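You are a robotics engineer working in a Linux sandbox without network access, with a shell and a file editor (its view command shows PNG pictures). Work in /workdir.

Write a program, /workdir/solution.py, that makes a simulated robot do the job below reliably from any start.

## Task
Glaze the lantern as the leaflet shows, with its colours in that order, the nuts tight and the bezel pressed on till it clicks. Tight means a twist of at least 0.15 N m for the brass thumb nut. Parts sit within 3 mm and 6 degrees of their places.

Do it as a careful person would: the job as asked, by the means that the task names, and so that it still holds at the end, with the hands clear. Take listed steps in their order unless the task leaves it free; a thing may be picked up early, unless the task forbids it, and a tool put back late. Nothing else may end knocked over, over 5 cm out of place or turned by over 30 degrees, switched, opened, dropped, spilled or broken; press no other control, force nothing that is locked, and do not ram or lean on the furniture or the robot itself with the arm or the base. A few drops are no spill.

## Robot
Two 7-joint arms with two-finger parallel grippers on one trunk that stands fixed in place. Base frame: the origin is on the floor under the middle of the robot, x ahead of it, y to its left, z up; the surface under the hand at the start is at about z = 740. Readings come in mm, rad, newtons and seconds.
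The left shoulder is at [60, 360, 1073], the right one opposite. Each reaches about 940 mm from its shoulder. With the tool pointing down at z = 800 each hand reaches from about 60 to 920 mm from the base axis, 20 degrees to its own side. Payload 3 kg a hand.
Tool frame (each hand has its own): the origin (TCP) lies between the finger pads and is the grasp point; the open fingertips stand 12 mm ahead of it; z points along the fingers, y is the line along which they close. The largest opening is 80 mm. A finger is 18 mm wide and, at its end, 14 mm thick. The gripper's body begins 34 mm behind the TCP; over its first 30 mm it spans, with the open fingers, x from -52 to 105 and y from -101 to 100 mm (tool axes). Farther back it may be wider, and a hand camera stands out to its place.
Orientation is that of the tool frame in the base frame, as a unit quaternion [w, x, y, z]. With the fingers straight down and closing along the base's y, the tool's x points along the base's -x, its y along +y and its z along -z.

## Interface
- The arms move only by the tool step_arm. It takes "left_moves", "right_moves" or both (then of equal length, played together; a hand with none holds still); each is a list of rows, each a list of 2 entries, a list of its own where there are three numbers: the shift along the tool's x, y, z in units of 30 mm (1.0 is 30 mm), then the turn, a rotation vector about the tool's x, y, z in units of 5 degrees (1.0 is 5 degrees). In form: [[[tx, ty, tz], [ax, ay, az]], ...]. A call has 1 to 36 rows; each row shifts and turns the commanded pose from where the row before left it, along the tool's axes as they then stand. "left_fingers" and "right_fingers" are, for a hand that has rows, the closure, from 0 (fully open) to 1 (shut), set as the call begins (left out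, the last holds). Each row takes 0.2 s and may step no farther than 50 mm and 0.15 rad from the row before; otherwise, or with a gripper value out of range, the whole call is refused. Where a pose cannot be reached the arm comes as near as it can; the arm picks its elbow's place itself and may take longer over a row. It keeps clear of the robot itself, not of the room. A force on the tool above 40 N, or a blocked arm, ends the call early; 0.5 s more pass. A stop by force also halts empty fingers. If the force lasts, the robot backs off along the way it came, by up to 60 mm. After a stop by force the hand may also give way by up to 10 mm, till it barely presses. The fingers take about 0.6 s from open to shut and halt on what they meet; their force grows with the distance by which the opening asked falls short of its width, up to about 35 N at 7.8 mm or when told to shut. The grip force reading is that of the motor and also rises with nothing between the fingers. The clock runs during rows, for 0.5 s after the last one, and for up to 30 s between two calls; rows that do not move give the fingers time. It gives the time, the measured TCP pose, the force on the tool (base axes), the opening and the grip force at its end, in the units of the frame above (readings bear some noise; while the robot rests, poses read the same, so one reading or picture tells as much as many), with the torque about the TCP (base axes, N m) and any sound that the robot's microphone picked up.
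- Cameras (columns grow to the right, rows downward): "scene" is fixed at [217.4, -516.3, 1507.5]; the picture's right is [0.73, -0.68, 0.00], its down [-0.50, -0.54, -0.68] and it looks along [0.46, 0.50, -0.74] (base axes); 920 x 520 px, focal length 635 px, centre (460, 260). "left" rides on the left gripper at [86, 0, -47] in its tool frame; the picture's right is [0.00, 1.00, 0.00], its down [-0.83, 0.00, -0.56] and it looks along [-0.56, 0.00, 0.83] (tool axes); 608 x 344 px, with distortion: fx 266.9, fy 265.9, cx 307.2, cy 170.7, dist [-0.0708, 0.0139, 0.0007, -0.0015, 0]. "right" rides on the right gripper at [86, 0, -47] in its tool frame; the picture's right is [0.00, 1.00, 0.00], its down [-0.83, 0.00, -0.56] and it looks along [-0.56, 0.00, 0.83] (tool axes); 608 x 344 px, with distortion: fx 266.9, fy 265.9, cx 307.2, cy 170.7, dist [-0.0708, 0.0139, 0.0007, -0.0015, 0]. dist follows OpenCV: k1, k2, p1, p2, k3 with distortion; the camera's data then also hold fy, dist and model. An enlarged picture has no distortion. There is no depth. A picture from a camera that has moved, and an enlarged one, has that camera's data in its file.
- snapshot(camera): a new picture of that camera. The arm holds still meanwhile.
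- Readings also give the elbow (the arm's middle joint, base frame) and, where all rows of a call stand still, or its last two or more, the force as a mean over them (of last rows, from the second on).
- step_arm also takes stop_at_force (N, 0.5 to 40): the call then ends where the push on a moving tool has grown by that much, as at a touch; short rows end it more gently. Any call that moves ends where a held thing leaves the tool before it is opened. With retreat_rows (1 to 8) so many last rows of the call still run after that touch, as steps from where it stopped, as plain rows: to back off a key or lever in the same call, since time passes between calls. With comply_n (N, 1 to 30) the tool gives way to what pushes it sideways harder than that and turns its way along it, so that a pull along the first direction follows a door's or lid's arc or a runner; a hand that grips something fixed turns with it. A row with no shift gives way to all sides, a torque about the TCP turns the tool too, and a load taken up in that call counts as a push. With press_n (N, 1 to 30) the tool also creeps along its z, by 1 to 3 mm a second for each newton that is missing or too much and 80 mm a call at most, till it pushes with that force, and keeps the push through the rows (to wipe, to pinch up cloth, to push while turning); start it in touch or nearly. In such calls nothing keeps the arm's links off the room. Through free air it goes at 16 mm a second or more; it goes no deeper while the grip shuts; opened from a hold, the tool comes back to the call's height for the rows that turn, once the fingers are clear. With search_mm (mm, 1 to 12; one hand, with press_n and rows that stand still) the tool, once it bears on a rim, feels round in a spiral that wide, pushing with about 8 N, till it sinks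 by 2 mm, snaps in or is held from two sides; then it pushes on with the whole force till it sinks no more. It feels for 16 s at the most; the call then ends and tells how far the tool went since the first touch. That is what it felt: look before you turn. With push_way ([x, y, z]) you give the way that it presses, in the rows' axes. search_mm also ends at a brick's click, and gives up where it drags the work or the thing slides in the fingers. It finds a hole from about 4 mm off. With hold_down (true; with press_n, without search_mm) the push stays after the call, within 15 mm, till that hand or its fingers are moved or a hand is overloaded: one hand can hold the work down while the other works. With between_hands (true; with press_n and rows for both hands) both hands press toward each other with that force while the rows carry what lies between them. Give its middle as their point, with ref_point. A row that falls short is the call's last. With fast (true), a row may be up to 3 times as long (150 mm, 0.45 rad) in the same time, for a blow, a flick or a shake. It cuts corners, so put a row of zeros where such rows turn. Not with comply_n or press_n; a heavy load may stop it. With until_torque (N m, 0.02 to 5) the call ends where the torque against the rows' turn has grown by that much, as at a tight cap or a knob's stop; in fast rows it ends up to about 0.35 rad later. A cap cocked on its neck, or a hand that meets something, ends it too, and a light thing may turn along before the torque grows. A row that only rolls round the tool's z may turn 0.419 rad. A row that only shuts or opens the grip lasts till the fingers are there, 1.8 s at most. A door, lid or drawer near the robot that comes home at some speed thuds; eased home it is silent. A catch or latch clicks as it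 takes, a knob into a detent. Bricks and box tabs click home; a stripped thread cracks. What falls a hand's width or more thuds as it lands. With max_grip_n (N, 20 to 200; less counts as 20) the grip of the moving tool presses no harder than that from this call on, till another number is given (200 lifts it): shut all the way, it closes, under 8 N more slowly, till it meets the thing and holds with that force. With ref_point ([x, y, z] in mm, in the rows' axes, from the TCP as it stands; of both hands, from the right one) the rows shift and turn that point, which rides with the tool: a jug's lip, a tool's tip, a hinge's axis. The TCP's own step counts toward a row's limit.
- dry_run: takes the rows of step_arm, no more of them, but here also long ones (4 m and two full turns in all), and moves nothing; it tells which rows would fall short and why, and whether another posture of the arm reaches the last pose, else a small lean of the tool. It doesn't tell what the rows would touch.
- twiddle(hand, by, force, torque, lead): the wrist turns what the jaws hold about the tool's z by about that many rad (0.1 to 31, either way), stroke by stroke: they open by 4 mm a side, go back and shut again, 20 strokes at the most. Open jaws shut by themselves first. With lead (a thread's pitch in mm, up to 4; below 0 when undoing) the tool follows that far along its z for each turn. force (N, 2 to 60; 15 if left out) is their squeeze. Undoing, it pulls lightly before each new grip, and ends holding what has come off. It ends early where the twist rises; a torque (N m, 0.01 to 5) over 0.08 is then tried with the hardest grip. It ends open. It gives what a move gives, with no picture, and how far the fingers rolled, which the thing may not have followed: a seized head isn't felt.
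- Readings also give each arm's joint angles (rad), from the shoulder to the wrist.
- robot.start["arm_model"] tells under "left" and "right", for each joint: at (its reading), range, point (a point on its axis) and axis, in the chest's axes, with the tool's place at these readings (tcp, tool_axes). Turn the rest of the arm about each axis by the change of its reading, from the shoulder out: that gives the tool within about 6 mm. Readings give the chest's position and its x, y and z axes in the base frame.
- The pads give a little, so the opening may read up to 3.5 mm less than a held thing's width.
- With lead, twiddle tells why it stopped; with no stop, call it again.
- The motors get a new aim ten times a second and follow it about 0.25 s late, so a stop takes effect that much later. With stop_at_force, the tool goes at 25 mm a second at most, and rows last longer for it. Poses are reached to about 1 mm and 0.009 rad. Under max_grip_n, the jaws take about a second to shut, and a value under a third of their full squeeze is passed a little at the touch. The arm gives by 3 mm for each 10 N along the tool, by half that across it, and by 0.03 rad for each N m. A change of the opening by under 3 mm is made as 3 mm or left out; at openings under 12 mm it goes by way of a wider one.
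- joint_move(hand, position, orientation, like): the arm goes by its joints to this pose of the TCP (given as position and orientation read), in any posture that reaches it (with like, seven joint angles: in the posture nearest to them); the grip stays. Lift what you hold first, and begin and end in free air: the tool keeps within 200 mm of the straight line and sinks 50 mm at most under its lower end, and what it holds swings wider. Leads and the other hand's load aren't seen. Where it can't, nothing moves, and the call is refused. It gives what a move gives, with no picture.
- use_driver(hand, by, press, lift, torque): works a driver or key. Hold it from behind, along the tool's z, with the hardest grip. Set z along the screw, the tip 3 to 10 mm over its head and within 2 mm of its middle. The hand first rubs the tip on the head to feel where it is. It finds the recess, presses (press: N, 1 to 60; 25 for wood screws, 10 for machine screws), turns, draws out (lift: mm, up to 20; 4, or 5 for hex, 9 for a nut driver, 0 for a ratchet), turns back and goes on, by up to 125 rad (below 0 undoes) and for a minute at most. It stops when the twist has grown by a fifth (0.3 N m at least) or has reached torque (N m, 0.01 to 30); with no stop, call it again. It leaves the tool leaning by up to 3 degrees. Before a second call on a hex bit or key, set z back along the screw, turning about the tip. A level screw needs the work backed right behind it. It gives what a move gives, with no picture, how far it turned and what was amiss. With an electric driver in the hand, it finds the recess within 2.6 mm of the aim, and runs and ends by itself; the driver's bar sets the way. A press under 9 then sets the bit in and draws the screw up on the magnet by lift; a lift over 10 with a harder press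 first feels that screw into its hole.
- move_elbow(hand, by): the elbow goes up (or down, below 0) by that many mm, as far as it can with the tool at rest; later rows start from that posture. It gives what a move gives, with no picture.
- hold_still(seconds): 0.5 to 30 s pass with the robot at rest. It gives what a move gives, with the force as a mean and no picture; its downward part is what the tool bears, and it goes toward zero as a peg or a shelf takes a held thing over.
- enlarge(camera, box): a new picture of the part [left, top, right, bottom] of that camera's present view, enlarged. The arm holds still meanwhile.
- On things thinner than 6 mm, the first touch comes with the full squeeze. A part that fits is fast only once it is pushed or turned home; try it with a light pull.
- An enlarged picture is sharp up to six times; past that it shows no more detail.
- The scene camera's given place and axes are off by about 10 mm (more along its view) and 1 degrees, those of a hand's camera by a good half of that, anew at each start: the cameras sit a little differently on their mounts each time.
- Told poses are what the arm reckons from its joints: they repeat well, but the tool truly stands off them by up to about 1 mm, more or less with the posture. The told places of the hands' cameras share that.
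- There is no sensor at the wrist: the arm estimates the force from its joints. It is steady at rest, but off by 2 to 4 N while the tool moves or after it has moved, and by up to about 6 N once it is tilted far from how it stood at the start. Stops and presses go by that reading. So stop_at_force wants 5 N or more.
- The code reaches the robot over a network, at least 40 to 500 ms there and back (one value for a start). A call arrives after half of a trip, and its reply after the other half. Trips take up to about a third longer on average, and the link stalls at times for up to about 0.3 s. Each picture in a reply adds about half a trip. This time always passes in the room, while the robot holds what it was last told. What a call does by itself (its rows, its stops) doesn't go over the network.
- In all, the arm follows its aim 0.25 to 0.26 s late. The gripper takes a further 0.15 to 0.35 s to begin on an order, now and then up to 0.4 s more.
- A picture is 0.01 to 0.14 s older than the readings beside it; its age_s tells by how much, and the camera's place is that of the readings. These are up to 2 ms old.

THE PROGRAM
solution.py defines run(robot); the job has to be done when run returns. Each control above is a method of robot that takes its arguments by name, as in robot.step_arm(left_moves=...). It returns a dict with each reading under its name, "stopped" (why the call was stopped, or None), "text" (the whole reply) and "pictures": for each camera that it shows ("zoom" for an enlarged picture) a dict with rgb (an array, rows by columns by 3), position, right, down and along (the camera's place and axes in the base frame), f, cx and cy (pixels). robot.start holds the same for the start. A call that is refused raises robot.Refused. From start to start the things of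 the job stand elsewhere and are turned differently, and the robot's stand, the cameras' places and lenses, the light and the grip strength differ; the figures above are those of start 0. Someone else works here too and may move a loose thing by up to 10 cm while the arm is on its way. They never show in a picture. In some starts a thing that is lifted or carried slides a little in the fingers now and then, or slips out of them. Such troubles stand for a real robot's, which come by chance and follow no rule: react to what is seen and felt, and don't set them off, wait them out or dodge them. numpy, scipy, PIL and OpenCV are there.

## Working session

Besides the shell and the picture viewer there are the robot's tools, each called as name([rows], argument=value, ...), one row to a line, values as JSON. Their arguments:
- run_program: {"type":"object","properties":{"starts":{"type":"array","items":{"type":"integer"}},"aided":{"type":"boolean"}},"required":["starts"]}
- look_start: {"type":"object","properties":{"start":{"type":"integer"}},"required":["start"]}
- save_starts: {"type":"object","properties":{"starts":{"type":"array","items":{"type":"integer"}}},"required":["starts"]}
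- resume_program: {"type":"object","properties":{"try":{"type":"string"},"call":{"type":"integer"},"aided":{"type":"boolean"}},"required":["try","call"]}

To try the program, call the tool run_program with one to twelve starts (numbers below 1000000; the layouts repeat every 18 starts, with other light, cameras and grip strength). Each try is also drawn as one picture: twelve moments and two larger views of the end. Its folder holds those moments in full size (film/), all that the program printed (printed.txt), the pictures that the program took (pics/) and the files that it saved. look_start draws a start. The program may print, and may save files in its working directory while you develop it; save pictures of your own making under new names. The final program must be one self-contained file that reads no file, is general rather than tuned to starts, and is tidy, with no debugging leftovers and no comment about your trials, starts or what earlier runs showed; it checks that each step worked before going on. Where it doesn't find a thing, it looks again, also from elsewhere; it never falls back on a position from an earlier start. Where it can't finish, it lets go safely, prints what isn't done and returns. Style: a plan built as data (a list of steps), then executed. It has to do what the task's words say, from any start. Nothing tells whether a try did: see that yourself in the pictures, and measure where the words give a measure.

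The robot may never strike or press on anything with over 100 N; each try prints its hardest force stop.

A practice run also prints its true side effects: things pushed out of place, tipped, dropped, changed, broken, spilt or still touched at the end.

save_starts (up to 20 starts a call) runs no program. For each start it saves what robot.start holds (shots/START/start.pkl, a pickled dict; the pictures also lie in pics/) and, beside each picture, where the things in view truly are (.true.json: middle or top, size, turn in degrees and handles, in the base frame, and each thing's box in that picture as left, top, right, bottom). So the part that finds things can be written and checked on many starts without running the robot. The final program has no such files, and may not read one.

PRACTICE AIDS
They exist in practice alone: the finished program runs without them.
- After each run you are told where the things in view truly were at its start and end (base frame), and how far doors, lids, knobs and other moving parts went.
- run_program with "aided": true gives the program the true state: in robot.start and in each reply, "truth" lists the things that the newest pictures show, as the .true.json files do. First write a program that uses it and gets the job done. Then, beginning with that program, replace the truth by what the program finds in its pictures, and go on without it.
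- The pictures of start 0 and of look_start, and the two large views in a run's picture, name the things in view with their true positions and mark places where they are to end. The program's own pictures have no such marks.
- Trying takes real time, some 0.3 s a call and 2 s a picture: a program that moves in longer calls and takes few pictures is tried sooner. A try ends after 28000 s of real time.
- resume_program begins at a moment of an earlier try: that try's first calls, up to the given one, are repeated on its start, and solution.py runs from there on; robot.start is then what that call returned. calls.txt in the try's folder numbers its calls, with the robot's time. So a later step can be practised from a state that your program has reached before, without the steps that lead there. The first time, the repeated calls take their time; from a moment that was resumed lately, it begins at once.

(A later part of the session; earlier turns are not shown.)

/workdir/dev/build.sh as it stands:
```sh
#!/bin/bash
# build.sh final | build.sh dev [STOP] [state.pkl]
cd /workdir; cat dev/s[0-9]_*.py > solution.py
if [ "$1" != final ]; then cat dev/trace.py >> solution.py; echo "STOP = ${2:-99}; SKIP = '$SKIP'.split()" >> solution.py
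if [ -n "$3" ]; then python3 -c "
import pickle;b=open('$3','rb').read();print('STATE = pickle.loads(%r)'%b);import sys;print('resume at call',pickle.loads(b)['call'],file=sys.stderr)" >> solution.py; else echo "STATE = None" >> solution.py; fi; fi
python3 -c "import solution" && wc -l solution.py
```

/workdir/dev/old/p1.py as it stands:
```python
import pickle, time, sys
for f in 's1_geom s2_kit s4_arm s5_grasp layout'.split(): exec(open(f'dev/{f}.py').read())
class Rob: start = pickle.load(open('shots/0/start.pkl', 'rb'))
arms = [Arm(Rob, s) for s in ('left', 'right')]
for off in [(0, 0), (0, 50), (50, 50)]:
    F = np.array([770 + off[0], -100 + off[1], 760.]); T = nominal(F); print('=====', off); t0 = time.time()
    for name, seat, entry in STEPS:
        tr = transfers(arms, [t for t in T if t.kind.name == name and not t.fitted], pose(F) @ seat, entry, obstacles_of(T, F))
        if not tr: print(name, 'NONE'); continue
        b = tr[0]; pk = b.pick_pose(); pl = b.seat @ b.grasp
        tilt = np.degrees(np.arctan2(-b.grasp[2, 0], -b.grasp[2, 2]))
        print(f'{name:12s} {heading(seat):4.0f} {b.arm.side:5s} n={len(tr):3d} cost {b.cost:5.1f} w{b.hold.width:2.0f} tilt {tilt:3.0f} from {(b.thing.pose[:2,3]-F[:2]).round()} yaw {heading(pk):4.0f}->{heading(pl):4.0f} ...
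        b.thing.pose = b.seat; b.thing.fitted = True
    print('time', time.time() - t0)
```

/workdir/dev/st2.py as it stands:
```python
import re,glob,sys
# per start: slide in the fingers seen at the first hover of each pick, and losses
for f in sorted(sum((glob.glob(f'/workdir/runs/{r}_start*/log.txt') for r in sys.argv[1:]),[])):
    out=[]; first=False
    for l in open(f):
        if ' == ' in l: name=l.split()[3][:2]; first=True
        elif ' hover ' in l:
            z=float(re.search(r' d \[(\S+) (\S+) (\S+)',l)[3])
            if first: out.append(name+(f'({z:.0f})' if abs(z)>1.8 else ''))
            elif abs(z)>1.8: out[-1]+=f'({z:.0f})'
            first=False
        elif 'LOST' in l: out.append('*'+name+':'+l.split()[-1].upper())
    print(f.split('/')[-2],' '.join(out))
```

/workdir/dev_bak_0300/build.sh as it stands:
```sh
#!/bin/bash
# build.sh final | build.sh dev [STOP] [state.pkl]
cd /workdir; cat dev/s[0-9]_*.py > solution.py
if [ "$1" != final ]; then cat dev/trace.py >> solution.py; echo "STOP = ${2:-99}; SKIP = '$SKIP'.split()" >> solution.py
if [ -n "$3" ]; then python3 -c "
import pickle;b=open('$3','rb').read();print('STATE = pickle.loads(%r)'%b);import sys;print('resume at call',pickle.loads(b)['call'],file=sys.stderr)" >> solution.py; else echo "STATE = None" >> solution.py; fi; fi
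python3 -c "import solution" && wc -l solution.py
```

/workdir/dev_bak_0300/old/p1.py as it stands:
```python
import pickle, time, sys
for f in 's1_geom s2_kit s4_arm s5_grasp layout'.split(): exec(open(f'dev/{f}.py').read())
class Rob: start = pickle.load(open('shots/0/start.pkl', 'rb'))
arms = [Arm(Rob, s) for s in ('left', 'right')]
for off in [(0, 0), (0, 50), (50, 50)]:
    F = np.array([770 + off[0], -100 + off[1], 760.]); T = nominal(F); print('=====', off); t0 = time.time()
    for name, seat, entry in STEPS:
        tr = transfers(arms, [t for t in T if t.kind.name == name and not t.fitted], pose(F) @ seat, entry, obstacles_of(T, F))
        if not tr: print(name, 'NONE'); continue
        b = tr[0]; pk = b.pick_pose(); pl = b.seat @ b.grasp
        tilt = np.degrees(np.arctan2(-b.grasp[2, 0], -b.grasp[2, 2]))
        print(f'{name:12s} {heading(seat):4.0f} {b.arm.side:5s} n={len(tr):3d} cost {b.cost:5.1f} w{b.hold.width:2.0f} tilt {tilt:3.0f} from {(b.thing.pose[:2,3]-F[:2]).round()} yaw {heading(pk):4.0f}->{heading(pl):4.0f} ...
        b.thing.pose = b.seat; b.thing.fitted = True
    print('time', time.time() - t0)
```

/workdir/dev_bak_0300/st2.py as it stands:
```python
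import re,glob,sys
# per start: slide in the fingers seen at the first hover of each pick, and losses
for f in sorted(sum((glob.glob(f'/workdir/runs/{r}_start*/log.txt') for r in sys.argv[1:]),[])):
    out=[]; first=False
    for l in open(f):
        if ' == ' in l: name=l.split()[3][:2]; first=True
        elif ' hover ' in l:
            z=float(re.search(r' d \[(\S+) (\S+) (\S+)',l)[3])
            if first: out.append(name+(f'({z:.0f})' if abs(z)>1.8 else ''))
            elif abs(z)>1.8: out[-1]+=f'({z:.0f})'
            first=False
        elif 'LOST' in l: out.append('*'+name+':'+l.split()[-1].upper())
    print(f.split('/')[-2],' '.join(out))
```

```bash
cd /workdir; export OMP_NUM_THREADS=1; (time python3 dev/p1.py "[(0,0),(0,-50),(0,-100)]" "steps(fr=(0,60,300,120,240,180))" 9 > /tmp/pa.txt) 2>&1 | grep real & (python3 dev/p1.py "[(0,-150),(0,50),(17,33)]" "steps(fr=(0,60,300,120,240,180))" 9 > /tmp/pb.txt); wait; cat /tmp/pa.txt /tmp/pb.txt | cut -c1-120 | grep -E 'nut|NONE|===|time|chim|tilt -[34]'
```

```text
real	0m27.618s
===== (0, 0)
nut       -0 r c 32 w22 tilt  20 from [-150.  -55.] yaw   60->  70 str 474 694 drop 0.0 stroke 90 g [-1.  0. 16.]
nut       -0 l c 24 w22 tilt   0 from [-150.   55.] yaw  -60->  15 str 610 689 drop 0.0 stroke 90 g [-0.  0. 14.]
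nut       -0 r c 24 w22 tilt   0 from [-150.    0.] yaw   30-> 135 str 537 648 drop 0.0 stroke 90 g [-0.  0. 14.]
time 9
===== (0, -50)
chimney   -0 l c  9 w51 tilt  35 from [ 72. 280.] yaw  -60-> -45 str 656 688 drop 0.0 stroke 0 g [-3.  0. 88.]
nut       -0 r c 30 w22 tilt  20 from [-150.  -55.] yaw   60->  80 str 462 691 drop 0.0 stroke 100 g [-1.  0. 16.]
nut       -0 r c 26 w22 tilt   0 from [-150.    0.] yaw   30->-165 str 518 607 drop 0.0 stroke 90 g [-0.  0. 14.]
nut       -0 r c 24 w22 tilt   0 from [-150.   55.] yaw  120-> 135 str 540 636 drop 0.0 stroke 90 g [-0.  0. 14.]
time 9
===== (0, -100)
chimney   -0 r c 17 w51 tilt  40 from [ 72. 280.] yaw   30->  60 str 704 566 drop 0.0 stroke 0 g [-4.  0. 88.]
nut       -0 r c 28 w22 tilt  10 from [-150.  -55.] yaw   60->  75 str 471 690 drop 0.0 stroke 90 g [-0.  0. 15.]
nut       -0 r c 26 w22 tilt   0 from [-150.    0.] yaw   30->-165 str 503 591 drop 0.0 stroke 90 g [-0.  0. 14.]
nut       -0 r c 24 w22 tilt   0 from [-150.   55.] yaw  120-> 135 str 520 628 drop 0.0 stroke 90 g [-0.  0. 14.]
bezel     -0 r c 12 w59 tilt -40 from [ 72. 175.] yaw  165->  90 str 691 685 drop 0.0 stroke 0 g [ 4.  0. 18.]
time 8
===== (0, -150)
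chimney   -0 r c  9 w51 tilt  35 from [ 72. 280.] yaw   30->  60 str 689 569 drop 0.0 stroke 0 g [-3.  0. 88.]
nut       -0 r c 26 w22 tilt   5 from [-150.  -55.] yaw   45->  75 str 471 689 drop 0.0 stroke 90 g [-0.  0. 15.]
nut       -0 r c 26 w22 tilt   0 from [-150.    0.] yaw   30->  15 str 491 578 drop 0.0 stroke 90 g [-0.  0. 14.]
nut       -0 r c 24 w22 tilt   0 from [-150.   55.] yaw  120-> 135 str 504 624 drop 0.0 stroke 90 g [-0.  0. 14.]
time 8
===== (0, 50)
nut       -0 r c 41 w22 tilt  20 from [-150.  -55.] yaw   75->  70 str 500 710 drop 0.0 stroke 90 g [-1.  0. 16.]
nut       -0 l c 24 w22 tilt   0 from [-150.   55.] yaw  -60->  15 str 582 662 drop 0.0 stroke 90 g [-0.  0. 14.]
nut       -0 r c 24 w22 tilt   0 from [-150.    0.] yaw   30-> 135 str 560 662 drop 0.0 stroke 90 g [-0.  0. 14.]
time 8
===== (17, 33)
nut       -0 r c 47 w22 tilt  20 from [-150.  -55.] yaw   60->  60 str 499 712 drop 0.0 stroke 75 g [-1.  0. 16.]
nut       -0 l c 24 w22 tilt   0 from [-150.   55.] yaw  -60->  15 str 606 686 drop 0.0 stroke 90 g [-0.  0. 14.]
nut       -0 r c 24 w22 tilt   0 from [-150.    0.] yaw   30-> 135 str 567 673 drop 0.0 stroke 90 g [-0.  0. 14.]
time 8
```

```bash
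cd /workdir; dev/build.sh dev
```

```text
1317 solution.py
```

run_program(starts=[109,112,115,110,123,118,124,119,122,125,121,139], aided=true)

```text
start 109: the program ran to its end; ended at 489 s after 278 calls; force stops 0; side effects: none; picture: runs/020_start109/film.png
truly, at the start (base frame, mm): battery candle middle [750.0, 200.0, 805.0], turned 0.0 degrees; glass chimney middle [842.0, 180.0, 807.0], turned 0.0 degrees; orange lantern pane middle [670.0, 205.0, 795.0], turned -90.0 degrees; leaded frieze middle [670.0, -405.0, 775.0], turned -90.0 degrees; green lantern pane middle [670.0, 25.0, 795.0], turned -90.0 degrees; leaded frieze middle [670.0, -225.0, 775.0], turned -90.0 degrees; blue lantern pane middle [670.0, 115.0, 795.0], turned -90.0 degrees; leaded frieze middle [670.0, -315.0, 775.0], turned -90.0 degrees; orange lantern pane middle [605.0, 115.0, 795.0], turned -90.0 degrees; leaded frieze middle [605.0, -315.0, 775.0], turned -90.0 degrees; green lantern pane middle [605.0, 205.0, 795.0], turned -90.0 degrees; leaded frieze middle [605.0, -405.0, 775.0], turned -90.0 degrees; blue lantern pane middle [605.0, 25.0, 795.0], turned -90.0 degrees; leaded frieze middle [605.0, -225.0, 775.0], turned -90.0 degrees; lantern roof middle [798.0, -345.0, 779.0], turned -90.0 degrees; red glass roundel middle [750.0, 100.0, 780.0], turned 0.0 degrees
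truly, at the end (base frame, mm): battery candle middle [770.0, -100.0, 819.0], turned 0.0 degrees; glass chimney middle [769.0, -99.0, 821.0], turned 1.0 degrees; orange lantern pane middle [709.0, -100.0, 809.0], turned -90.0 degrees; leaded frieze middle [831.0, -99.0, 859.0], turned -90.0 degrees; green lantern pane middle [740.0, -153.0, 809.0], turned -30.0 degrees; leaded frieze middle [800.0, -152.0, 859.0], turned -150.0 degrees; blue lantern pane middle [801.0, -152.0, 809.0], turned -150.0 degrees; leaded frieze middle [670.0, -315.0, 775.0], turned -90.0 degrees; orange lantern pane middle [831.0, -100.0, 809.0], turned -90.0 degrees; leaded frieze middle [606.0, -315.0, 780.0], turned -91.0 degrees; green lantern pane middle [800.0, -48.0, 809.0], turned 150.0 degrees; leaded frieze middle [605.0, -405.0, 775.0], turned -90.0 degrees; blue lantern pane middle [740.0, -47.0, 809.0], turned -150.0 degrees; leaded frieze middle [801.0, -47.0, 859.0], turned -30.0 degrees; lantern roof middle [798.0, -345.0, 779.0], turned -90.0 degrees; red glass roundel middle [750.0, 100.0, 780.0], turned 0.0 degrees
Stopped: the frieze does not go in. Not fitted: frieze, frieze, frieze, roof, nut, nut, nut, roundel, bezel.

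start 112: the program ran to its end; ended at 1458 s after 876 calls; force stops 0; side effects: none; picture: runs/020_start112/film.png
truly, at the start (base frame, mm): battery candle middle [750.0, 200.0, 805.0], turned 0.0 degrees; glass chimney middle [842.0, 180.0, 807.0], turned 0.0 degrees; orange lantern pane middle [670.0, 205.0, 795.0], turned -90.0 degrees; leaded frieze middle [670.0, -405.0, 775.0], turned -90.0 degrees; green lantern pane middle [670.0, 25.0, 795.0], turned -90.0 degrees; leaded frieze middle [670.0, -225.0, 775.0], turned -90.0 degrees; blue lantern pane middle [670.0, 115.0, 795.0], turned -90.0 degrees; leaded frieze middle [670.0, -315.0, 775.0], turned -90.0 degrees; orange lantern pane middle [605.0, 115.0, 795.0], turned -90.0 degrees; leaded frieze middle [605.0, -315.0, 775.0], turned -90.0 degrees; green lantern pane middle [605.0, 205.0, 795.0], turned -90.0 degrees; leaded frieze middle [605.0, -405.0, 775.0], turned -90.0 degrees; blue lantern pane middle [605.0, 25.0, 795.0], turned -90.0 degrees; leaded frieze middle [605.0, -225.0, 775.0], turned -90.0 degrees; lantern roof middle [798.0, -345.0, 779.0], turned -90.0 degrees; red glass roundel middle [750.0, 100.0, 780.0], turned 0.0 degrees
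truly, at the end (base frame, mm): battery candle middle [770.0, -99.0, 819.0], turned -1.0 degrees; glass chimney middle [771.0, -100.0, 821.0], turned -1.0 degrees; orange lantern pane middle [710.0, -99.0, 809.0], turned -91.0 degrees; green lantern pane middle [739.0, -152.0, 809.0], turned -31.0 degrees; leaded frieze middle [800.0, -153.0, 859.0], turned -151.0 degrees; blue lantern pane middle [741.0, -47.0, 809.0], turned -151.0 degrees; leaded frieze middle [710.0, -99.0, 859.0], turned -91.0 degrees; orange lantern pane middle [831.0, -101.0, 809.0], turned -91.0 degrees; green lantern pane middle [801.0, -48.0, 809.0], turned 150.0 degrees; leaded frieze middle [740.0, -152.0, 859.0], turned -31.0 degrees; blue lantern pane middle [801.0, -153.0, 809.0], turned -151.0 degrees; leaded frieze middle [801.0, -48.0, 859.0], turned -31.0 degrees; lantern roof middle [771.0, -100.0, 895.0], turned -90.0 degrees; red glass roundel middle [771.0, -99.0, 914.0], turned -1.0 degrees; brass thumb nut middle [710.0, -64.0, 887.0], turned 73.0 degrees; brass thumb nut middle [770.0, -170.0, 887.0], turned 68.0 degrees
The lantern is glazed.

start 115: the program ran to its end; ended at 1348 s after 773 calls; force stops 1, the hardest at 40 N; side effects: none; picture: runs/020_start115/film.png
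truly, at the start (base frame, mm): battery candle middle [750.0, 200.0, 805.0], turned 0.0 degrees; glass chimney middle [842.0, 180.0, 807.0], turned 0.0 degrees; orange lantern pane middle [670.0, 205.0, 795.0], turned -90.0 degrees; leaded frieze middle [670.0, -405.0, 775.0], turned -90.0 degrees; green lantern pane middle [670.0, 25.0, 795.0], turned -90.0 degrees; leaded frieze middle [670.0, -225.0, 775.0], turned -90.0 degrees; blue lantern pane middle [670.0, 115.0, 795.0], turned -90.0 degrees; leaded frieze middle [670.0, -315.0, 775.0], turned -90.0 degrees; orange lantern pane middle [605.0, 115.0, 795.0], turned -90.0 degrees; leaded frieze middle [605.0, -315.0, 775.0], turned -90.0 degrees; green lantern pane middle [605.0, 205.0, 795.0], turned -90.0 degrees; leaded frieze middle [605.0, -405.0, 775.0], turned -90.0 degrees; blue lantern pane middle [605.0, 25.0, 795.0], turned -90.0 degrees; leaded frieze middle [605.0, -225.0, 775.0], turned -90.0 degrees; lantern roof middle [798.0, -345.0, 779.0], turned -90.0 degrees; red glass roundel middle [750.0, 100.0, 780.0], turned 0.0 degrees
truly, at the end (base frame, mm): battery candle middle [771.0, -100.0, 819.0], turned -1.0 degrees; glass chimney middle [771.0, -101.0, 821.0], turned 0.0 degrees; orange lantern pane middle [830.0, -102.0, 809.0], turned -91.0 degrees; green lantern pane middle [739.0, -152.0, 809.0], turned -31.0 degrees; leaded frieze middle [799.0, -154.0, 859.0], turned -151.0 degrees; blue lantern pane middle [799.0, -154.0, 809.0], turned -151.0 degrees; leaded frieze middle [709.0, -99.0, 859.0], turned -91.0 degrees; orange lantern pane middle [709.0, -99.0, 809.0], turned -91.0 degrees; leaded frieze middle [741.0, -48.0, 859.0], turned -151.0 degrees; green lantern pane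 middle [801.0, -49.0, 809.0], turned 149.0 degrees; leaded frieze middle [739.0, -152.0, 859.0], turned -31.0 degrees; blue lantern pane middle [741.0, -47.0, 809.0], turned -151.0 degrees; leaded frieze middle [801.0, -49.0, 859.0], turned -32.0 degrees; lantern roof middle [769.0, -101.0, 895.0], turned -91.0 degrees; red glass roundel middle [769.0, -101.0, 914.0], turned 28.0 degrees; brass thumb nut middle [710.0, -64.0, 887.0], turned 8.0 degrees
The lantern is glazed.

start 110: the program ran to its end; ended at 1546 s after 778 calls; force stops 0; side effects: none; picture: runs/020_start110/film.png
truly, at the start (base frame, mm): battery candle middle [750.0, 150.0, 805.0], turned 0.0 degrees; glass chimney middle [842.0, 130.0, 807.0], turned 0.0 degrees; orange lantern pane middle [670.0, 155.0, 795.0], turned -90.0 degrees; leaded frieze middle [670.0, -455.0, 775.0], turned -90.0 degrees; green lantern pane middle [670.0, -25.0, 795.0], turned -90.0 degrees; leaded frieze middle [670.0, -275.0, 775.0], turned -90.0 degrees; blue lantern pane middle [670.0, 65.0, 795.0], turned -90.0 degrees; leaded frieze middle [670.0, -365.0, 775.0], turned -90.0 degrees; orange lantern pane middle [605.0, 65.0, 795.0], turned -90.0 degrees; leaded frieze middle [605.0, -365.0, 775.0], turned -90.0 degrees; green lantern pane middle [605.0, 155.0, 795.0], turned -90.0 degrees; leaded frieze middle [605.0, -455.0, 775.0], turned -90.0 degrees; blue lantern pane middle [605.0, -25.0, 795.0], turned -90.0 degrees; leaded frieze middle [605.0, -275.0, 775.0], turned -90.0 degrees; lantern roof middle [798.0, -395.0, 779.0], turned -90.0 degrees; red glass roundel middle [750.0, 50.0, 780.0], turned 0.0 degrees
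truly, at the end (base frame, mm): battery candle middle [771.0, -151.0, 819.0], turned 2.0 degrees; glass chimney middle [770.0, -150.0, 821.0], turned 14.0 degrees; orange lantern pane middle [831.0, -150.0, 809.0], turned -90.0 degrees; leaded frieze middle [740.0, -203.0, 859.0], turned 150.0 degrees; green lantern pane middle [801.0, -97.0, 809.0], turned -30.0 degrees; leaded frieze middle [801.0, -97.0, 859.0], turned -30.0 degrees; blue lantern pane middle [801.0, -203.0, 809.0], turned -150.0 degrees; orange lantern pane middle [710.0, -150.0, 809.0], turned -90.0 degrees; leaded frieze middle [801.0, -203.0, 859.0], turned -151.0 degrees; green lantern pane middle [740.0, -202.0, 809.0], turned -30.0 degrees; blue lantern pane middle [740.0, -98.0, 809.0], turned -150.0 degrees; leaded frieze middle [832.0, -151.0, 859.0], turned -90.0 degrees; lantern roof middle [771.0, -151.0, 895.0], turned -90.0 degrees; red glass roundel middle [771.0, -147.0, 916.0], turned 3.0 degrees; brass thumb nut middle [770.0, -220.0, 887.0], turned -2.0 degrees; brass thumb nut middle [710.0, -115.0, 887.0], turned 140.0 degrees
Stopped: no roundel was found. Not fitted: roundel, bezel.

start 123: the program ran to its end; ended at 1334 s after 744 calls; force stops 1, the hardest at 40 N; side effects: none; picture: runs/020_start123/film.png
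truly, at the start (base frame, mm): battery candle middle [750.0, 150.0, 805.0], turned 0.0 degrees; glass chimney middle [842.0, 130.0, 807.0], turned 0.0 degrees; orange lantern pane middle [670.0, 155.0, 795.0], turned -90.0 degrees; leaded frieze middle [670.0, -455.0, 775.0], turned -90.0 degrees; green lantern pane middle [670.0, -25.0, 795.0], turned -90.0 degrees; leaded frieze middle [670.0, -275.0, 775.0], turned -90.0 degrees; blue lantern pane middle [670.0, 65.0, 795.0], turned -90.0 degrees; leaded frieze middle [670.0, -365.0, 775.0], turned -90.0 degrees; orange lantern pane middle [605.0, 65.0, 795.0], turned -90.0 degrees; leaded frieze middle [605.0, -365.0, 775.0], turned -90.0 degrees; green lantern pane middle [605.0, 155.0, 795.0], turned -90.0 degrees; leaded frieze middle [605.0, -455.0, 775.0], turned -90.0 degrees; blue lantern pane middle [605.0, -25.0, 795.0], turned -90.0 degrees; leaded frieze middle [605.0, -275.0, 775.0], turned -90.0 degrees; lantern roof middle [798.0, -395.0, 779.0], turned -90.0 degrees; red glass roundel middle [750.0, 50.0, 780.0], turned 0.0 degrees
truly, at the end (base frame, mm): battery candle middle [770.0, -150.0, 819.0], turned 1.0 degrees; glass chimney middle [769.0, -150.0, 821.0], turned 15.0 degrees; orange lantern pane middle [830.0, -150.0, 809.0], turned -89.0 degrees; green lantern pane middle [799.0, -97.0, 809.0], turned -29.0 degrees; leaded frieze middle [800.0, -202.0, 859.0], turned -149.0 degrees; blue lantern pane middle [800.0, -202.0, 809.0], turned -150.0 degrees; leaded frieze middle [709.0, -151.0, 859.0], turned -89.0 degrees; orange lantern pane middle [708.0, -151.0, 809.0], turned -90.0 degrees; leaded frieze middle [739.0, -98.0, 859.0], turned -149.0 degrees; green lantern pane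 middle [740.0, -203.0, 809.0], turned -29.0 degrees; leaded frieze middle [740.0, -203.0, 859.0], turned 151.0 degrees; blue lantern pane middle [739.0, -97.0, 809.0], turned -149.0 degrees; leaded frieze middle [799.0, -97.0, 859.0], turned -29.0 degrees; lantern roof middle [770.0, -151.0, 895.0], turned -90.0 degrees; red glass roundel middle [771.0, -152.0, 914.0], turned 0.0 degrees; brass thumb nut middle [770.0, -220.0, 887.0], turned -6.0 degrees
The lantern is glazed.

start 118: the program ran to its end; ended at 1490 s after 782 calls; force stops 0; side effects: none; picture: runs/020_start118/film.png
truly, at the start (base frame, mm): battery candle middle [750.0, 100.0, 805.0], turned 0.0 degrees; glass chimney middle [842.0, 80.0, 807.0], turned 0.0 degrees; orange lantern pane middle [670.0, 105.0, 795.0], turned -90.0 degrees; leaded frieze middle [670.0, -505.0, 775.0], turned -90.0 degrees; green lantern pane middle [670.0, -75.0, 795.0], turned -90.0 degrees; leaded frieze middle [670.0, -325.0, 775.0], turned -90.0 degrees; blue lantern pane middle [670.0, 15.0, 795.0], turned -90.0 degrees; leaded frieze middle [670.0, -415.0, 775.0], turned -90.0 degrees; orange lantern pane middle [605.0, 15.0, 795.0], turned -90.0 degrees; leaded frieze middle [605.0, -415.0, 775.0], turned -90.0 degrees; green lantern pane middle [605.0, 105.0, 795.0], turned -90.0 degrees; leaded frieze middle [605.0, -505.0, 775.0], turned -90.0 degrees; blue lantern pane middle [605.0, -75.0, 795.0], turned -90.0 degrees; leaded frieze middle [605.0, -325.0, 775.0], turned -90.0 degrees; lantern roof middle [798.0, -445.0, 779.0], turned -90.0 degrees; red glass roundel middle [750.0, 0.0, 780.0], turned 0.0 degrees
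truly, at the end (base frame, mm): battery candle middle [770.0, -201.0, 819.0], turned 46.0 degrees; glass chimney middle [770.0, -200.0, 821.0], turned 31.0 degrees; orange lantern pane middle [709.0, -200.0, 809.0], turned -90.0 degrees; leaded frieze middle [709.0, -201.0, 859.0], turned -90.0 degrees; green lantern pane middle [800.0, -148.0, 809.0], turned -29.0 degrees; leaded frieze middle [801.0, -147.0, 859.0], turned -30.0 degrees; blue lantern pane middle [801.0, -253.0, 809.0], turned -150.0 degrees; leaded frieze middle [800.0, -253.0, 859.0], turned -149.0 degrees; orange lantern pane middle [831.0, -200.0, 809.0], turned -90.0 degrees; leaded frieze middle [740.0, -148.0, 859.0], turned -149.0 degrees; green lantern pane middle [739.0, -252.0, 809.0], turned -30.0 degrees; leaded frieze middle [740.0, -252.0, 859.0], turned 150.0 degrees; blue lantern pane middle [739.0, -148.0, 809.0], turned -149.0 degrees; leaded frieze middle [831.0, -200.0, 859.0], turned -90.0 degrees; lantern roof middle [770.0, -201.0, 895.0], turned -90.0 degrees; red glass roundel middle [770.0, -201.0, 914.0], turned -15.0 degrees
The lantern is glazed.

start 124: the program ran to its end; ended at 550 s after 255 calls; force stops 0; side effects: none; picture: runs/020_start124/film.png
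truly, at the start (base frame, mm): battery candle middle [750.0, 50.0, 805.0], turned 0.0 degrees; glass chimney middle [842.0, 30.0, 807.0], turned 0.0 degrees; orange lantern pane middle [670.0, 55.0, 795.0], turned -90.0 degrees; leaded frieze middle [670.0, -555.0, 775.0], turned -90.0 degrees; green lantern pane middle [670.0, -125.0, 795.0], turned -90.0 degrees; leaded frieze middle [670.0, -375.0, 775.0], turned -90.0 degrees; blue lantern pane middle [670.0, -35.0, 795.0], turned -90.0 degrees; leaded frieze middle [670.0, -465.0, 775.0], turned -90.0 degrees; orange lantern pane middle [605.0, -35.0, 795.0], turned -90.0 degrees; leaded frieze middle [605.0, -465.0, 775.0], turned -90.0 degrees; green lantern pane middle [605.0, 55.0, 795.0], turned -90.0 degrees; leaded frieze middle [605.0, -555.0, 775.0], turned -90.0 degrees; blue lantern pane middle [605.0, -125.0, 795.0], turned -90.0 degrees; leaded frieze middle [605.0, -375.0, 775.0], turned -90.0 degrees; lantern roof middle [798.0, -495.0, 779.0], turned -90.0 degrees; red glass roundel middle [750.0, -50.0, 780.0], turned 0.0 degrees
truly, at the end (base frame, mm): battery candle middle [770.0, -250.0, 819.0], turned 0.0 degrees; glass chimney middle [771.0, -250.0, 821.0], turned 30.0 degrees; orange lantern pane middle [710.0, -251.0, 809.0], turned -90.0 degrees; leaded frieze middle [670.0, -555.0, 775.0], turned -90.0 degrees; green lantern pane middle [800.0, -198.0, 809.0], turned -30.0 degrees; leaded frieze middle [831.0, -250.0, 859.0], turned -91.0 degrees; blue lantern pane middle [740.0, -198.0, 809.0], turned -150.0 degrees; leaded frieze middle [670.0, -465.0, 775.0], turned -90.0 degrees; orange lantern pane middle [831.0, -251.0, 809.0], turned -90.0 degrees; leaded frieze middle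 [605.0, -465.0, 775.0], turned -90.0 degrees; green lantern pane middle [740.0, -303.0, 809.0], turned -30.0 degrees; leaded frieze middle [605.0, -555.0, 775.0], turned -90.0 degrees; blue lantern pane middle [801.0, -302.0, 809.0], turned -150.0 degrees; leaded frieze middle [605.0, -372.0, 780.0], turned -90.0 degrees; lantern roof middle [798.0, -495.0, 779.0], turned -90.0 degrees; red glass roundel middle [750.0, -50.0, 780.0], turned 0.0 degrees
Stopped: the frieze does not go in. Not fitted: frieze, frieze, frieze, frieze, frieze, roof, nut, nut, nut, roundel, bezel.

start 119: the program ran to its end; ended at 1547 s after 931 calls; force stops 0; side effects: none; picture: runs/020_start119/film.png
truly, at the start (base frame, mm): battery candle middle [750.0, 250.0, 805.0], turned 0.0 degrees; glass chimney middle [842.0, 230.0, 807.0], turned 0.0 degrees; orange lantern pane middle [670.0, 255.0, 795.0], turned -90.0 degrees; leaded frieze middle [670.0, -355.0, 775.0], turned -90.0 degrees; green lantern pane middle [670.0, 75.0, 795.0], turned -90.0 degrees; leaded frieze middle [670.0, -175.0, 775.0], turned -90.0 degrees; blue lantern pane middle [670.0, 165.0, 795.0], turned -90.0 degrees; leaded frieze middle [670.0, -265.0, 775.0], turned -90.0 degrees; orange lantern pane middle [605.0, 165.0, 795.0], turned -90.0 degrees; leaded frieze middle [605.0, -265.0, 775.0], turned -90.0 degrees; green lantern pane middle [605.0, 255.0, 795.0], turned -90.0 degrees; leaded frieze middle [605.0, -355.0, 775.0], turned -90.0 degrees; blue lantern pane middle [605.0, 75.0, 795.0], turned -90.0 degrees; leaded frieze middle [605.0, -175.0, 775.0], turned -90.0 degrees; lantern roof middle [798.0, -295.0, 779.0], turned -90.0 degrees; red glass roundel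 middle [750.0, 150.0, 780.0], turned 0.0 degrees
truly, at the end (base frame, mm): battery candle middle [771.0, -50.0, 819.0], turned 29.0 degrees; glass chimney middle [770.0, -51.0, 821.0], turned 14.0 degrees; orange lantern pane middle [710.0, -49.0, 809.0], turned -91.0 degrees; green lantern pane middle [739.0, -102.0, 809.0], turned -31.0 degrees; leaded frieze middle [799.0, -103.0, 859.0], turned -151.0 degrees; blue lantern pane middle [741.0, 3.0, 809.0], turned 29.0 degrees; leaded frieze middle [739.0, -102.0, 859.0], turned -31.0 degrees; orange lantern pane middle [831.0, -51.0, 809.0], turned -91.0 degrees; green lantern pane middle [801.0, 2.0, 809.0], turned -31.0 degrees; blue lantern pane middle [800.0, -103.0, 809.0], turned -151.0 degrees; leaded frieze middle [802.0, 2.0, 859.0], turned -31.0 degrees; lantern roof middle [771.0, -50.0, 895.0], turned -91.0 degrees; red glass roundel middle [771.0, -51.0, 914.0], turned -1.0 degrees; brass thumb nut middle [710.0, -14.0, 887.0], turned 69.0 degrees; brass thumb nut middle [769.0, -120.0, 887.0], turned 70.0 degrees; brass thumb nut middle [832.0, -17.0, 887.0], turned -39.0 degrees
The lantern is glazed.

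start 122: the program ran to its end; ended at 1647 s after 775 calls; force stops 0; side effects: none; picture: runs/020_start122/film.png
truly, at the start (base frame, mm): battery candle middle [750.0, 250.0, 805.0], turned 0.0 degrees; glass chimney middle [842.0, 230.0, 807.0], turned 0.0 degrees; orange lantern pane middle [670.0, 255.0, 795.0], turned -90.0 degrees; leaded frieze middle [670.0, -355.0, 775.0], turned -90.0 degrees; green lantern pane middle [670.0, 75.0, 795.0], turned -90.0 degrees; leaded frieze middle [670.0, -175.0, 775.0], turned -90.0 degrees; blue lantern pane middle [670.0, 165.0, 795.0], turned -90.0 degrees; leaded frieze middle [670.0, -265.0, 775.0], turned -90.0 degrees; orange lantern pane middle [605.0, 165.0, 795.0], turned -90.0 degrees; leaded frieze middle [605.0, -265.0, 775.0], turned -90.0 degrees; green lantern pane middle [605.0, 255.0, 795.0], turned -90.0 degrees; leaded frieze middle [605.0, -355.0, 775.0], turned -90.0 degrees; blue lantern pane middle [605.0, 75.0, 795.0], turned -90.0 degrees; leaded frieze middle [605.0, -175.0, 775.0], turned -90.0 degrees; lantern roof middle [798.0, -295.0, 779.0], turned -90.0 degrees; red glass roundel middle [750.0, 150.0, 780.0], turned 0.0 degrees
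truly, at the end (base frame, mm): battery candle middle [770.0, -50.0, 819.0], turned 28.0 degrees; glass chimney middle [770.0, -49.0, 821.0], turned -3.0 degrees; orange lantern pane middle [710.0, -49.0, 809.0], turned -90.0 degrees; green lantern pane middle [739.0, -101.0, 809.0], turned -30.0 degrees; leaded frieze middle [800.0, -102.0, 859.0], turned -150.0 degrees; blue lantern pane middle [740.0, 4.0, 809.0], turned 30.0 degrees; orange lantern pane middle [830.0, -49.0, 809.0], turned -90.0 degrees; green lantern pane middle [800.0, 3.0, 809.0], turned -30.0 degrees; blue lantern pane middle [800.0, -102.0, 809.0], turned -150.0 degrees; leaded frieze middle [801.0, 3.0, 859.0], turned -30.0 degrees; lantern roof middle [769.0, -49.0, 895.0], turned -90.0 degrees; red glass roundel middle [769.0, -49.0, 914.0], turned 0.0 degrees; brass thumb nut middle [831.0, -15.0, 887.0], turned 57.0 degrees; brass thumb nut middle [709.0, -14.0, 887.0], turned 29.0 degrees; brass thumb nut middle [770.0, -119.0, 887.0], turned 52.0 degrees; brass bezel middle [769.0, -49.0, 910.0], turned -15.0 degrees
The lantern is glazed.

start 125: the program ran to its end; ended at 604 s after 367 calls; force stops 0; side effects: none; picture: runs/020_start125/film.png
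truly, at the start (base frame, mm): battery candle middle [750.0, 250.0, 805.0], turned 0.0 degrees; glass chimney middle [842.0, 230.0, 807.0], turned 0.0 degrees; orange lantern pane middle [670.0, 255.0, 795.0], turned -90.0 degrees; leaded frieze middle [670.0, -355.0, 775.0], turned -90.0 degrees; green lantern pane middle [670.0, 75.0, 795.0], turned -90.0 degrees; leaded frieze middle [670.0, -175.0, 775.0], turned -90.0 degrees; blue lantern pane middle [670.0, 165.0, 795.0], turned -90.0 degrees; leaded frieze middle [670.0, -265.0, 775.0], turned -90.0 degrees; orange lantern pane middle [605.0, 165.0, 795.0], turned -90.0 degrees; leaded frieze middle [605.0, -265.0, 775.0], turned -90.0 degrees; green lantern pane middle [605.0, 255.0, 795.0], turned -90.0 degrees; leaded frieze middle [605.0, -355.0, 775.0], turned -90.0 degrees; blue lantern pane middle [605.0, 75.0, 795.0], turned -90.0 degrees; leaded frieze middle [605.0, -175.0, 775.0], turned -90.0 degrees; lantern roof middle [798.0, -295.0, 779.0], turned -90.0 degrees; red glass roundel middle [750.0, 150.0, 780.0], turned 0.0 degrees
truly, at the end (base frame, mm): battery candle middle [770.0, -51.0, 819.0], turned 31.0 degrees; glass chimney middle [771.0, -51.0, 821.0], turned -5.0 degrees; orange lantern pane middle [709.0, -50.0, 809.0], turned -90.0 degrees; leaded frieze middle [740.0, -103.0, 859.0], turned -30.0 degrees; green lantern pane middle [740.0, -102.0, 809.0], turned -30.0 degrees; leaded frieze middle [801.0, -102.0, 859.0], turned -149.0 degrees; blue lantern pane middle [740.0, 2.0, 809.0], turned 30.0 degrees; leaded frieze middle [710.0, -50.0, 859.0], turned -90.0 degrees; orange lantern pane middle [831.0, -50.0, 809.0], turned -90.0 degrees; leaded frieze middle [740.0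, 3.0, 859.0], turned -150.0 degrees; green lantern pane middle [801.0, 2.0, 809.0], turned -30.0 degrees; blue lantern pane middle [801.0, -102.0, 809.0], turned -150.0 degrees; leaded frieze middle [801.0, 2.0, 859.0], turned -29.0 degrees; lantern roof middle [770.0, -50.0, 895.0], turned -90.0 degrees; red glass roundel middle [750.0, 150.0, 780.0], turned 0.0 degrees; brass thumb nut middle [620.0, 5.0, 768.0], turned 0.0 degrees
Stopped: the nut could not be held. Not fitted: nut, nut, nut, roundel, bezel.

start 121: the program ran to its end; ended at 557 s after 301 calls; force stops 0; side effects: none; picture: runs/020_start121/film.png
truly, at the start (base frame, mm): battery candle middle [800.0, 250.0, 805.0], turned 0.0 degrees; glass chimney middle [892.0, 230.0, 807.0], turned 0.0 degrees; orange lantern pane middle [720.0, 255.0, 795.0], turned -90.0 degrees; leaded frieze middle [720.0, -355.0, 775.0], turned -90.0 degrees; green lantern pane middle [720.0, 75.0, 795.0], turned -90.0 degrees; leaded frieze middle [720.0, -175.0, 775.0], turned -90.0 degrees; blue lantern pane middle [720.0, 165.0, 795.0], turned -90.0 degrees; leaded frieze middle [720.0, -265.0, 775.0], turned -90.0 degrees; orange lantern pane middle [655.0, 165.0, 795.0], turned -90.0 degrees; leaded frieze middle [655.0, -265.0, 775.0], turned -90.0 degrees; green lantern pane middle [655.0, 255.0, 795.0], turned -90.0 degrees; leaded frieze middle [655.0, -355.0, 775.0], turned -90.0 degrees; blue lantern pane middle [655.0, 75.0, 795.0], turned -90.0 degrees; leaded frieze middle [655.0, -175.0, 775.0], turned -90.0 degrees; lantern roof middle [848.0, -295.0, 779.0], turned -90.0 degrees; red glass roundel middle [800.0, 150.0, 780.0], turned 0.0 degrees
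truly, at the end (base frame, mm): battery candle middle [786.0, -69.0, 819.0], turned 0.0 degrees; glass chimney middle [786.0, -70.0, 821.0], turned -15.0 degrees; orange lantern pane middle [724.0, -70.0, 809.0], turned -90.0 degrees; leaded frieze middle [720.0, -355.0, 775.0], turned -90.0 degrees; green lantern pane middle [756.0, -122.0, 809.0], turned -30.0 degrees; leaded frieze middle [720.0, -173.0, 780.0], turned -90.0 degrees; blue lantern pane middle [756.0, -17.0, 809.0], turned 30.0 degrees; leaded frieze middle [816.0, -17.0, 859.0], turned -30.0 degrees; orange lantern pane middle [846.0, -69.0, 809.0], turned -90.0 degrees; leaded frieze middle [655.0, -265.0, 775.0], turned -90.0 degrees; green lantern pane middle [816.0, -17.0, 809.0], turned -30.0 degrees; leaded frieze middle [846.0, -70.0, 859.0], turned -90.0 degrees; blue lantern pane middle [816.0, -122.0, 809.0], turned -150.0 degrees; leaded frieze middle [816.0, -122.0, 859.0], turned -149.0 degrees; lantern roof middle [848.0, -295.0, 779.0], turned -90.0 degrees; red glass roundel middle [800.0, 150.0, 780.0], turned 0.0 degrees
Stopped: the frieze does not go in. Not fitted: frieze, frieze, frieze, roof, nut, nut, nut, roundel, bezel.

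start 139: the program ran to its end; ended at 1456 s after 787 calls; force stops 0; side effects: none; picture: runs/020_start139/film.png
truly, at the start (base frame, mm): battery candle middle [800.0, 250.0, 805.0], turned 0.0 degrees; glass chimney middle [892.0, 230.0, 807.0], turned 0.0 degrees; orange lantern pane middle [720.0, 255.0, 795.0], turned -90.0 degrees; leaded frieze middle [720.0, -355.0, 775.0], turned -90.0 degrees; green lantern pane middle [720.0, 75.0, 795.0], turned -90.0 degrees; leaded frieze middle [720.0, -175.0, 775.0], turned -90.0 degrees; blue lantern pane middle [720.0, 165.0, 795.0], turned -90.0 degrees; leaded frieze middle [720.0, -265.0, 775.0], turned -90.0 degrees; orange lantern pane middle [655.0, 165.0, 795.0], turned -90.0 degrees; leaded frieze middle [655.0, -265.0, 775.0], turned -90.0 degrees; green lantern pane middle [655.0, 255.0, 795.0], turned -90.0 degrees; leaded frieze middle [655.0, -355.0, 775.0], turned -90.0 degrees; blue lantern pane middle [655.0, 75.0, 795.0], turned -90.0 degrees; leaded frieze middle [655.0, -175.0, 775.0], turned -90.0 degrees; lantern roof middle [848.0, -295.0, 779.0], turned -90.0 degrees; red glass roundel middle [800.0, 150.0, 780.0], turned 0.0 degrees
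truly, at the end (base frame, mm): battery candle middle [786.0, -70.0, 819.0], turned -1.0 degrees; glass chimney middle [787.0, -69.0, 821.0], turned -16.0 degrees; orange lantern pane middle [726.0, -69.0, 809.0], turned -91.0 degrees; green lantern pane middle [756.0, -122.0, 809.0], turned -30.0 degrees; leaded frieze middle [757.0, -16.0, 859.0], turned -151.0 degrees; blue lantern pane middle [757.0, -16.0, 809.0], turned 29.0 degrees; leaded frieze middle [756.0, -122.0, 859.0], turned -31.0 degrees; orange lantern pane middle [847.0, -70.0, 809.0], turned -91.0 degrees; leaded frieze middle [818.0, -17.0, 859.0], turned -31.0 degrees; green lantern pane middle [818.0, -17.0, 809.0], turned -31.0 degrees; blue lantern pane middle [816.0, -122.0, 809.0], turned -151.0 degrees; leaded frieze middle [816.0, -123.0, 859.0], turned -151.0 degrees; lantern roof middle [787.0, -70.0, 895.0], turned -91.0 degrees; red glass roundel middle [787.0, -70.0, 914.0], turned 14.0 degrees; brass thumb nut middle [786.0, -139.0, 887.0], turned 176.0 degrees; brass thumb nut middle [726.0, -34.0, 887.0], turned -84.0 degrees
The lantern is glazed.
```

```bash
cd /workdir; python3 dev/st2.py 020; grep -E 'PROOF|FAIL|crack|END' runs/020_start*/log.txt | sed 's#runs/020_start##; s#/log.txt##' | cut -c1-130
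```

```text
020_start109 ca ch or gr bl or gr bl fr fr fr fr
020_start110 ca(-3) ch or gr bl(-7) or gr bl fr(-2) fr fr fr(-2) fr fr ro nu nu nu *ro:OUT
020_start112 ca ch or(-4) gr bl or(-10) gr bl fr(-6) fr fr fr fr fr ro nu nu *nu:FINGERS nu ro be
020_start115 ca ch or gr bl or gr bl fr fr fr fr fr fr ro nu nu nu ro be(-2)
020_start118 ca ch or(2) gr(3) bl(2) or(2) gr(2) bl fr fr fr fr fr fr *ro:FINGERS ro nu nu nu ro be
020_start119 ca ch or gr bl or gr(2) bl fr fr fr fr fr fr ro nu nu nu ro be(-3)
020_start121 ca ch or gr(2) bl or(-4) gr(-8) bl fr fr fr fr(4)
020_start122 ca(-3) *ch:FINGERS ch or gr(-2) bl or gr bl fr fr fr(-3) fr fr fr ro nu nu(3) nu ro be
020_start123 ca ch or gr(2) bl or gr bl fr fr fr fr fr fr ro nu nu nu ro be
020_start124 ca ch or gr bl or(-6) gr bl fr fr(2)
020_start125 ca ch or gr bl(-6) or gr bl fr fr fr fr(-4) fr(-3) fr ro(-3) *nu:OUT *nu:FINGERS *nu:FINGERS *nu:FINGERS *nu:FINGERS
020_start139 ca ch or gr bl or gr bl fr fr fr(-3) fr(-4) fr fr ro nu nu nu ro be
109: 489 END wall 1605
110: 900  PROOF ['-0.27 0.31 -0.07 g31.4', '-0.19 0.12 -0.15 g32.1']
110:1160  PROOF ['0.03 -0.14 -0.08 g32.0', '0.09 -0.06 0.00 g31.7']
110:1444  PROOF ['0.12 0.08 -0.04 g32.1', '0.07 0.13 0.03 g31.3']
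110:1546 END wall 4580
112: 780  PROOF ['0.08 0.08 0.03 g31.8', '0.26 0.08 0.05 g32.2']
112:1076  PROOF ['-0.10 0.26 -0.00 g32.5', '-0.03 0.20 -0.03 g32.1']
112:1381  PROOF ['0.05 0.24 0.10 g32.1', '0.17 0.21 0.07 g32.0']
112:1458 END wall 4365
115: 731  PROOF ['0.14 0.30 0.10 g44.7', '-0.03 0.57 0.13 g44.8']
115:1020  PROOF ['0.04 0.34 0.10 g45.6', '0.01 0.36 0.35 g45.0']
115:1272  PROOF ['-0.14 0.38 0.10 g44.4', '-0.09 0.37 0.04 g44.8']
115:1348 END wall 4213
118: 889  PROOF ['0.01 -0.02 -0.13 g34.1', '-0.12 -0.00 -0.06 g33.8']
118:1149  PROOF ['-0.04 0.11 0.20 g34.0', '-0.09 0.15 -0.04 g34.6']
118:1416  PROOF ['-0.06 0.05 0.15 g33.7', '0.00 -0.17 -0.06 g34.1']
118:1490 END wall 4319
119: 804  PROOF ['-0.07 0.04 -0.10 g31.8', '0.14 -0.01 -0.03 g32.1']
119:1075  PROOF ['0.02 -0.02 0.00 g31.8', '0.00 -0.10 -0.07 g31.9']
119:1482  PROOF ['0.07 0.09 0.04 g32.3', '0.03 0.08 0.02 g32.0']
119:1547 END wall 4641
121: 557 END wall 1726
122: 948  PROOF ['0.03 0.26 -0.07 g35.5', '0.02 0.21 -0.00 g36.1']
122:1276  PROOF ['-0.12 0.03 -0.03 g35.7', '-0.11 -0.09 -0.07 g36.4']
122:1570  PROOF ['0.25 0.44 0.03 g35.7', '-0.09 0.21 -0.19 g36.1']
122:1647 END wall 4525
123: 752  PROOF ['0.18 0.33 0.15 g31.9', '0.11 0.27 0.08 g32.4']
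123:1015  PROOF ['-0.05 0.11 0.08 g32.5', '0.15 0.07 0.03 g31.8']
123:1260  PROOF ['-0.10 0.11 -0.01 g31.7', '0.14 0.24 0.05 g32.0']
123:1334 END wall 4065
124: 550 END wall 1653
125: 604 END wall 1799
139: 880  PROOF ['0.02 -0.19 -0.08 g33.0', '0.11 -0.04 -0.00 g32.2']
139:1134  PROOF ['-0.06 -0.14 -0.20 g33.1', '0.09 -0.01 -0.20 g33.0']
139:1386  PROOF ['0.05 0.02 0.06 g32.6', '0.02 0.12 0.03 g32.8']
139:1456 END wall 4277
```

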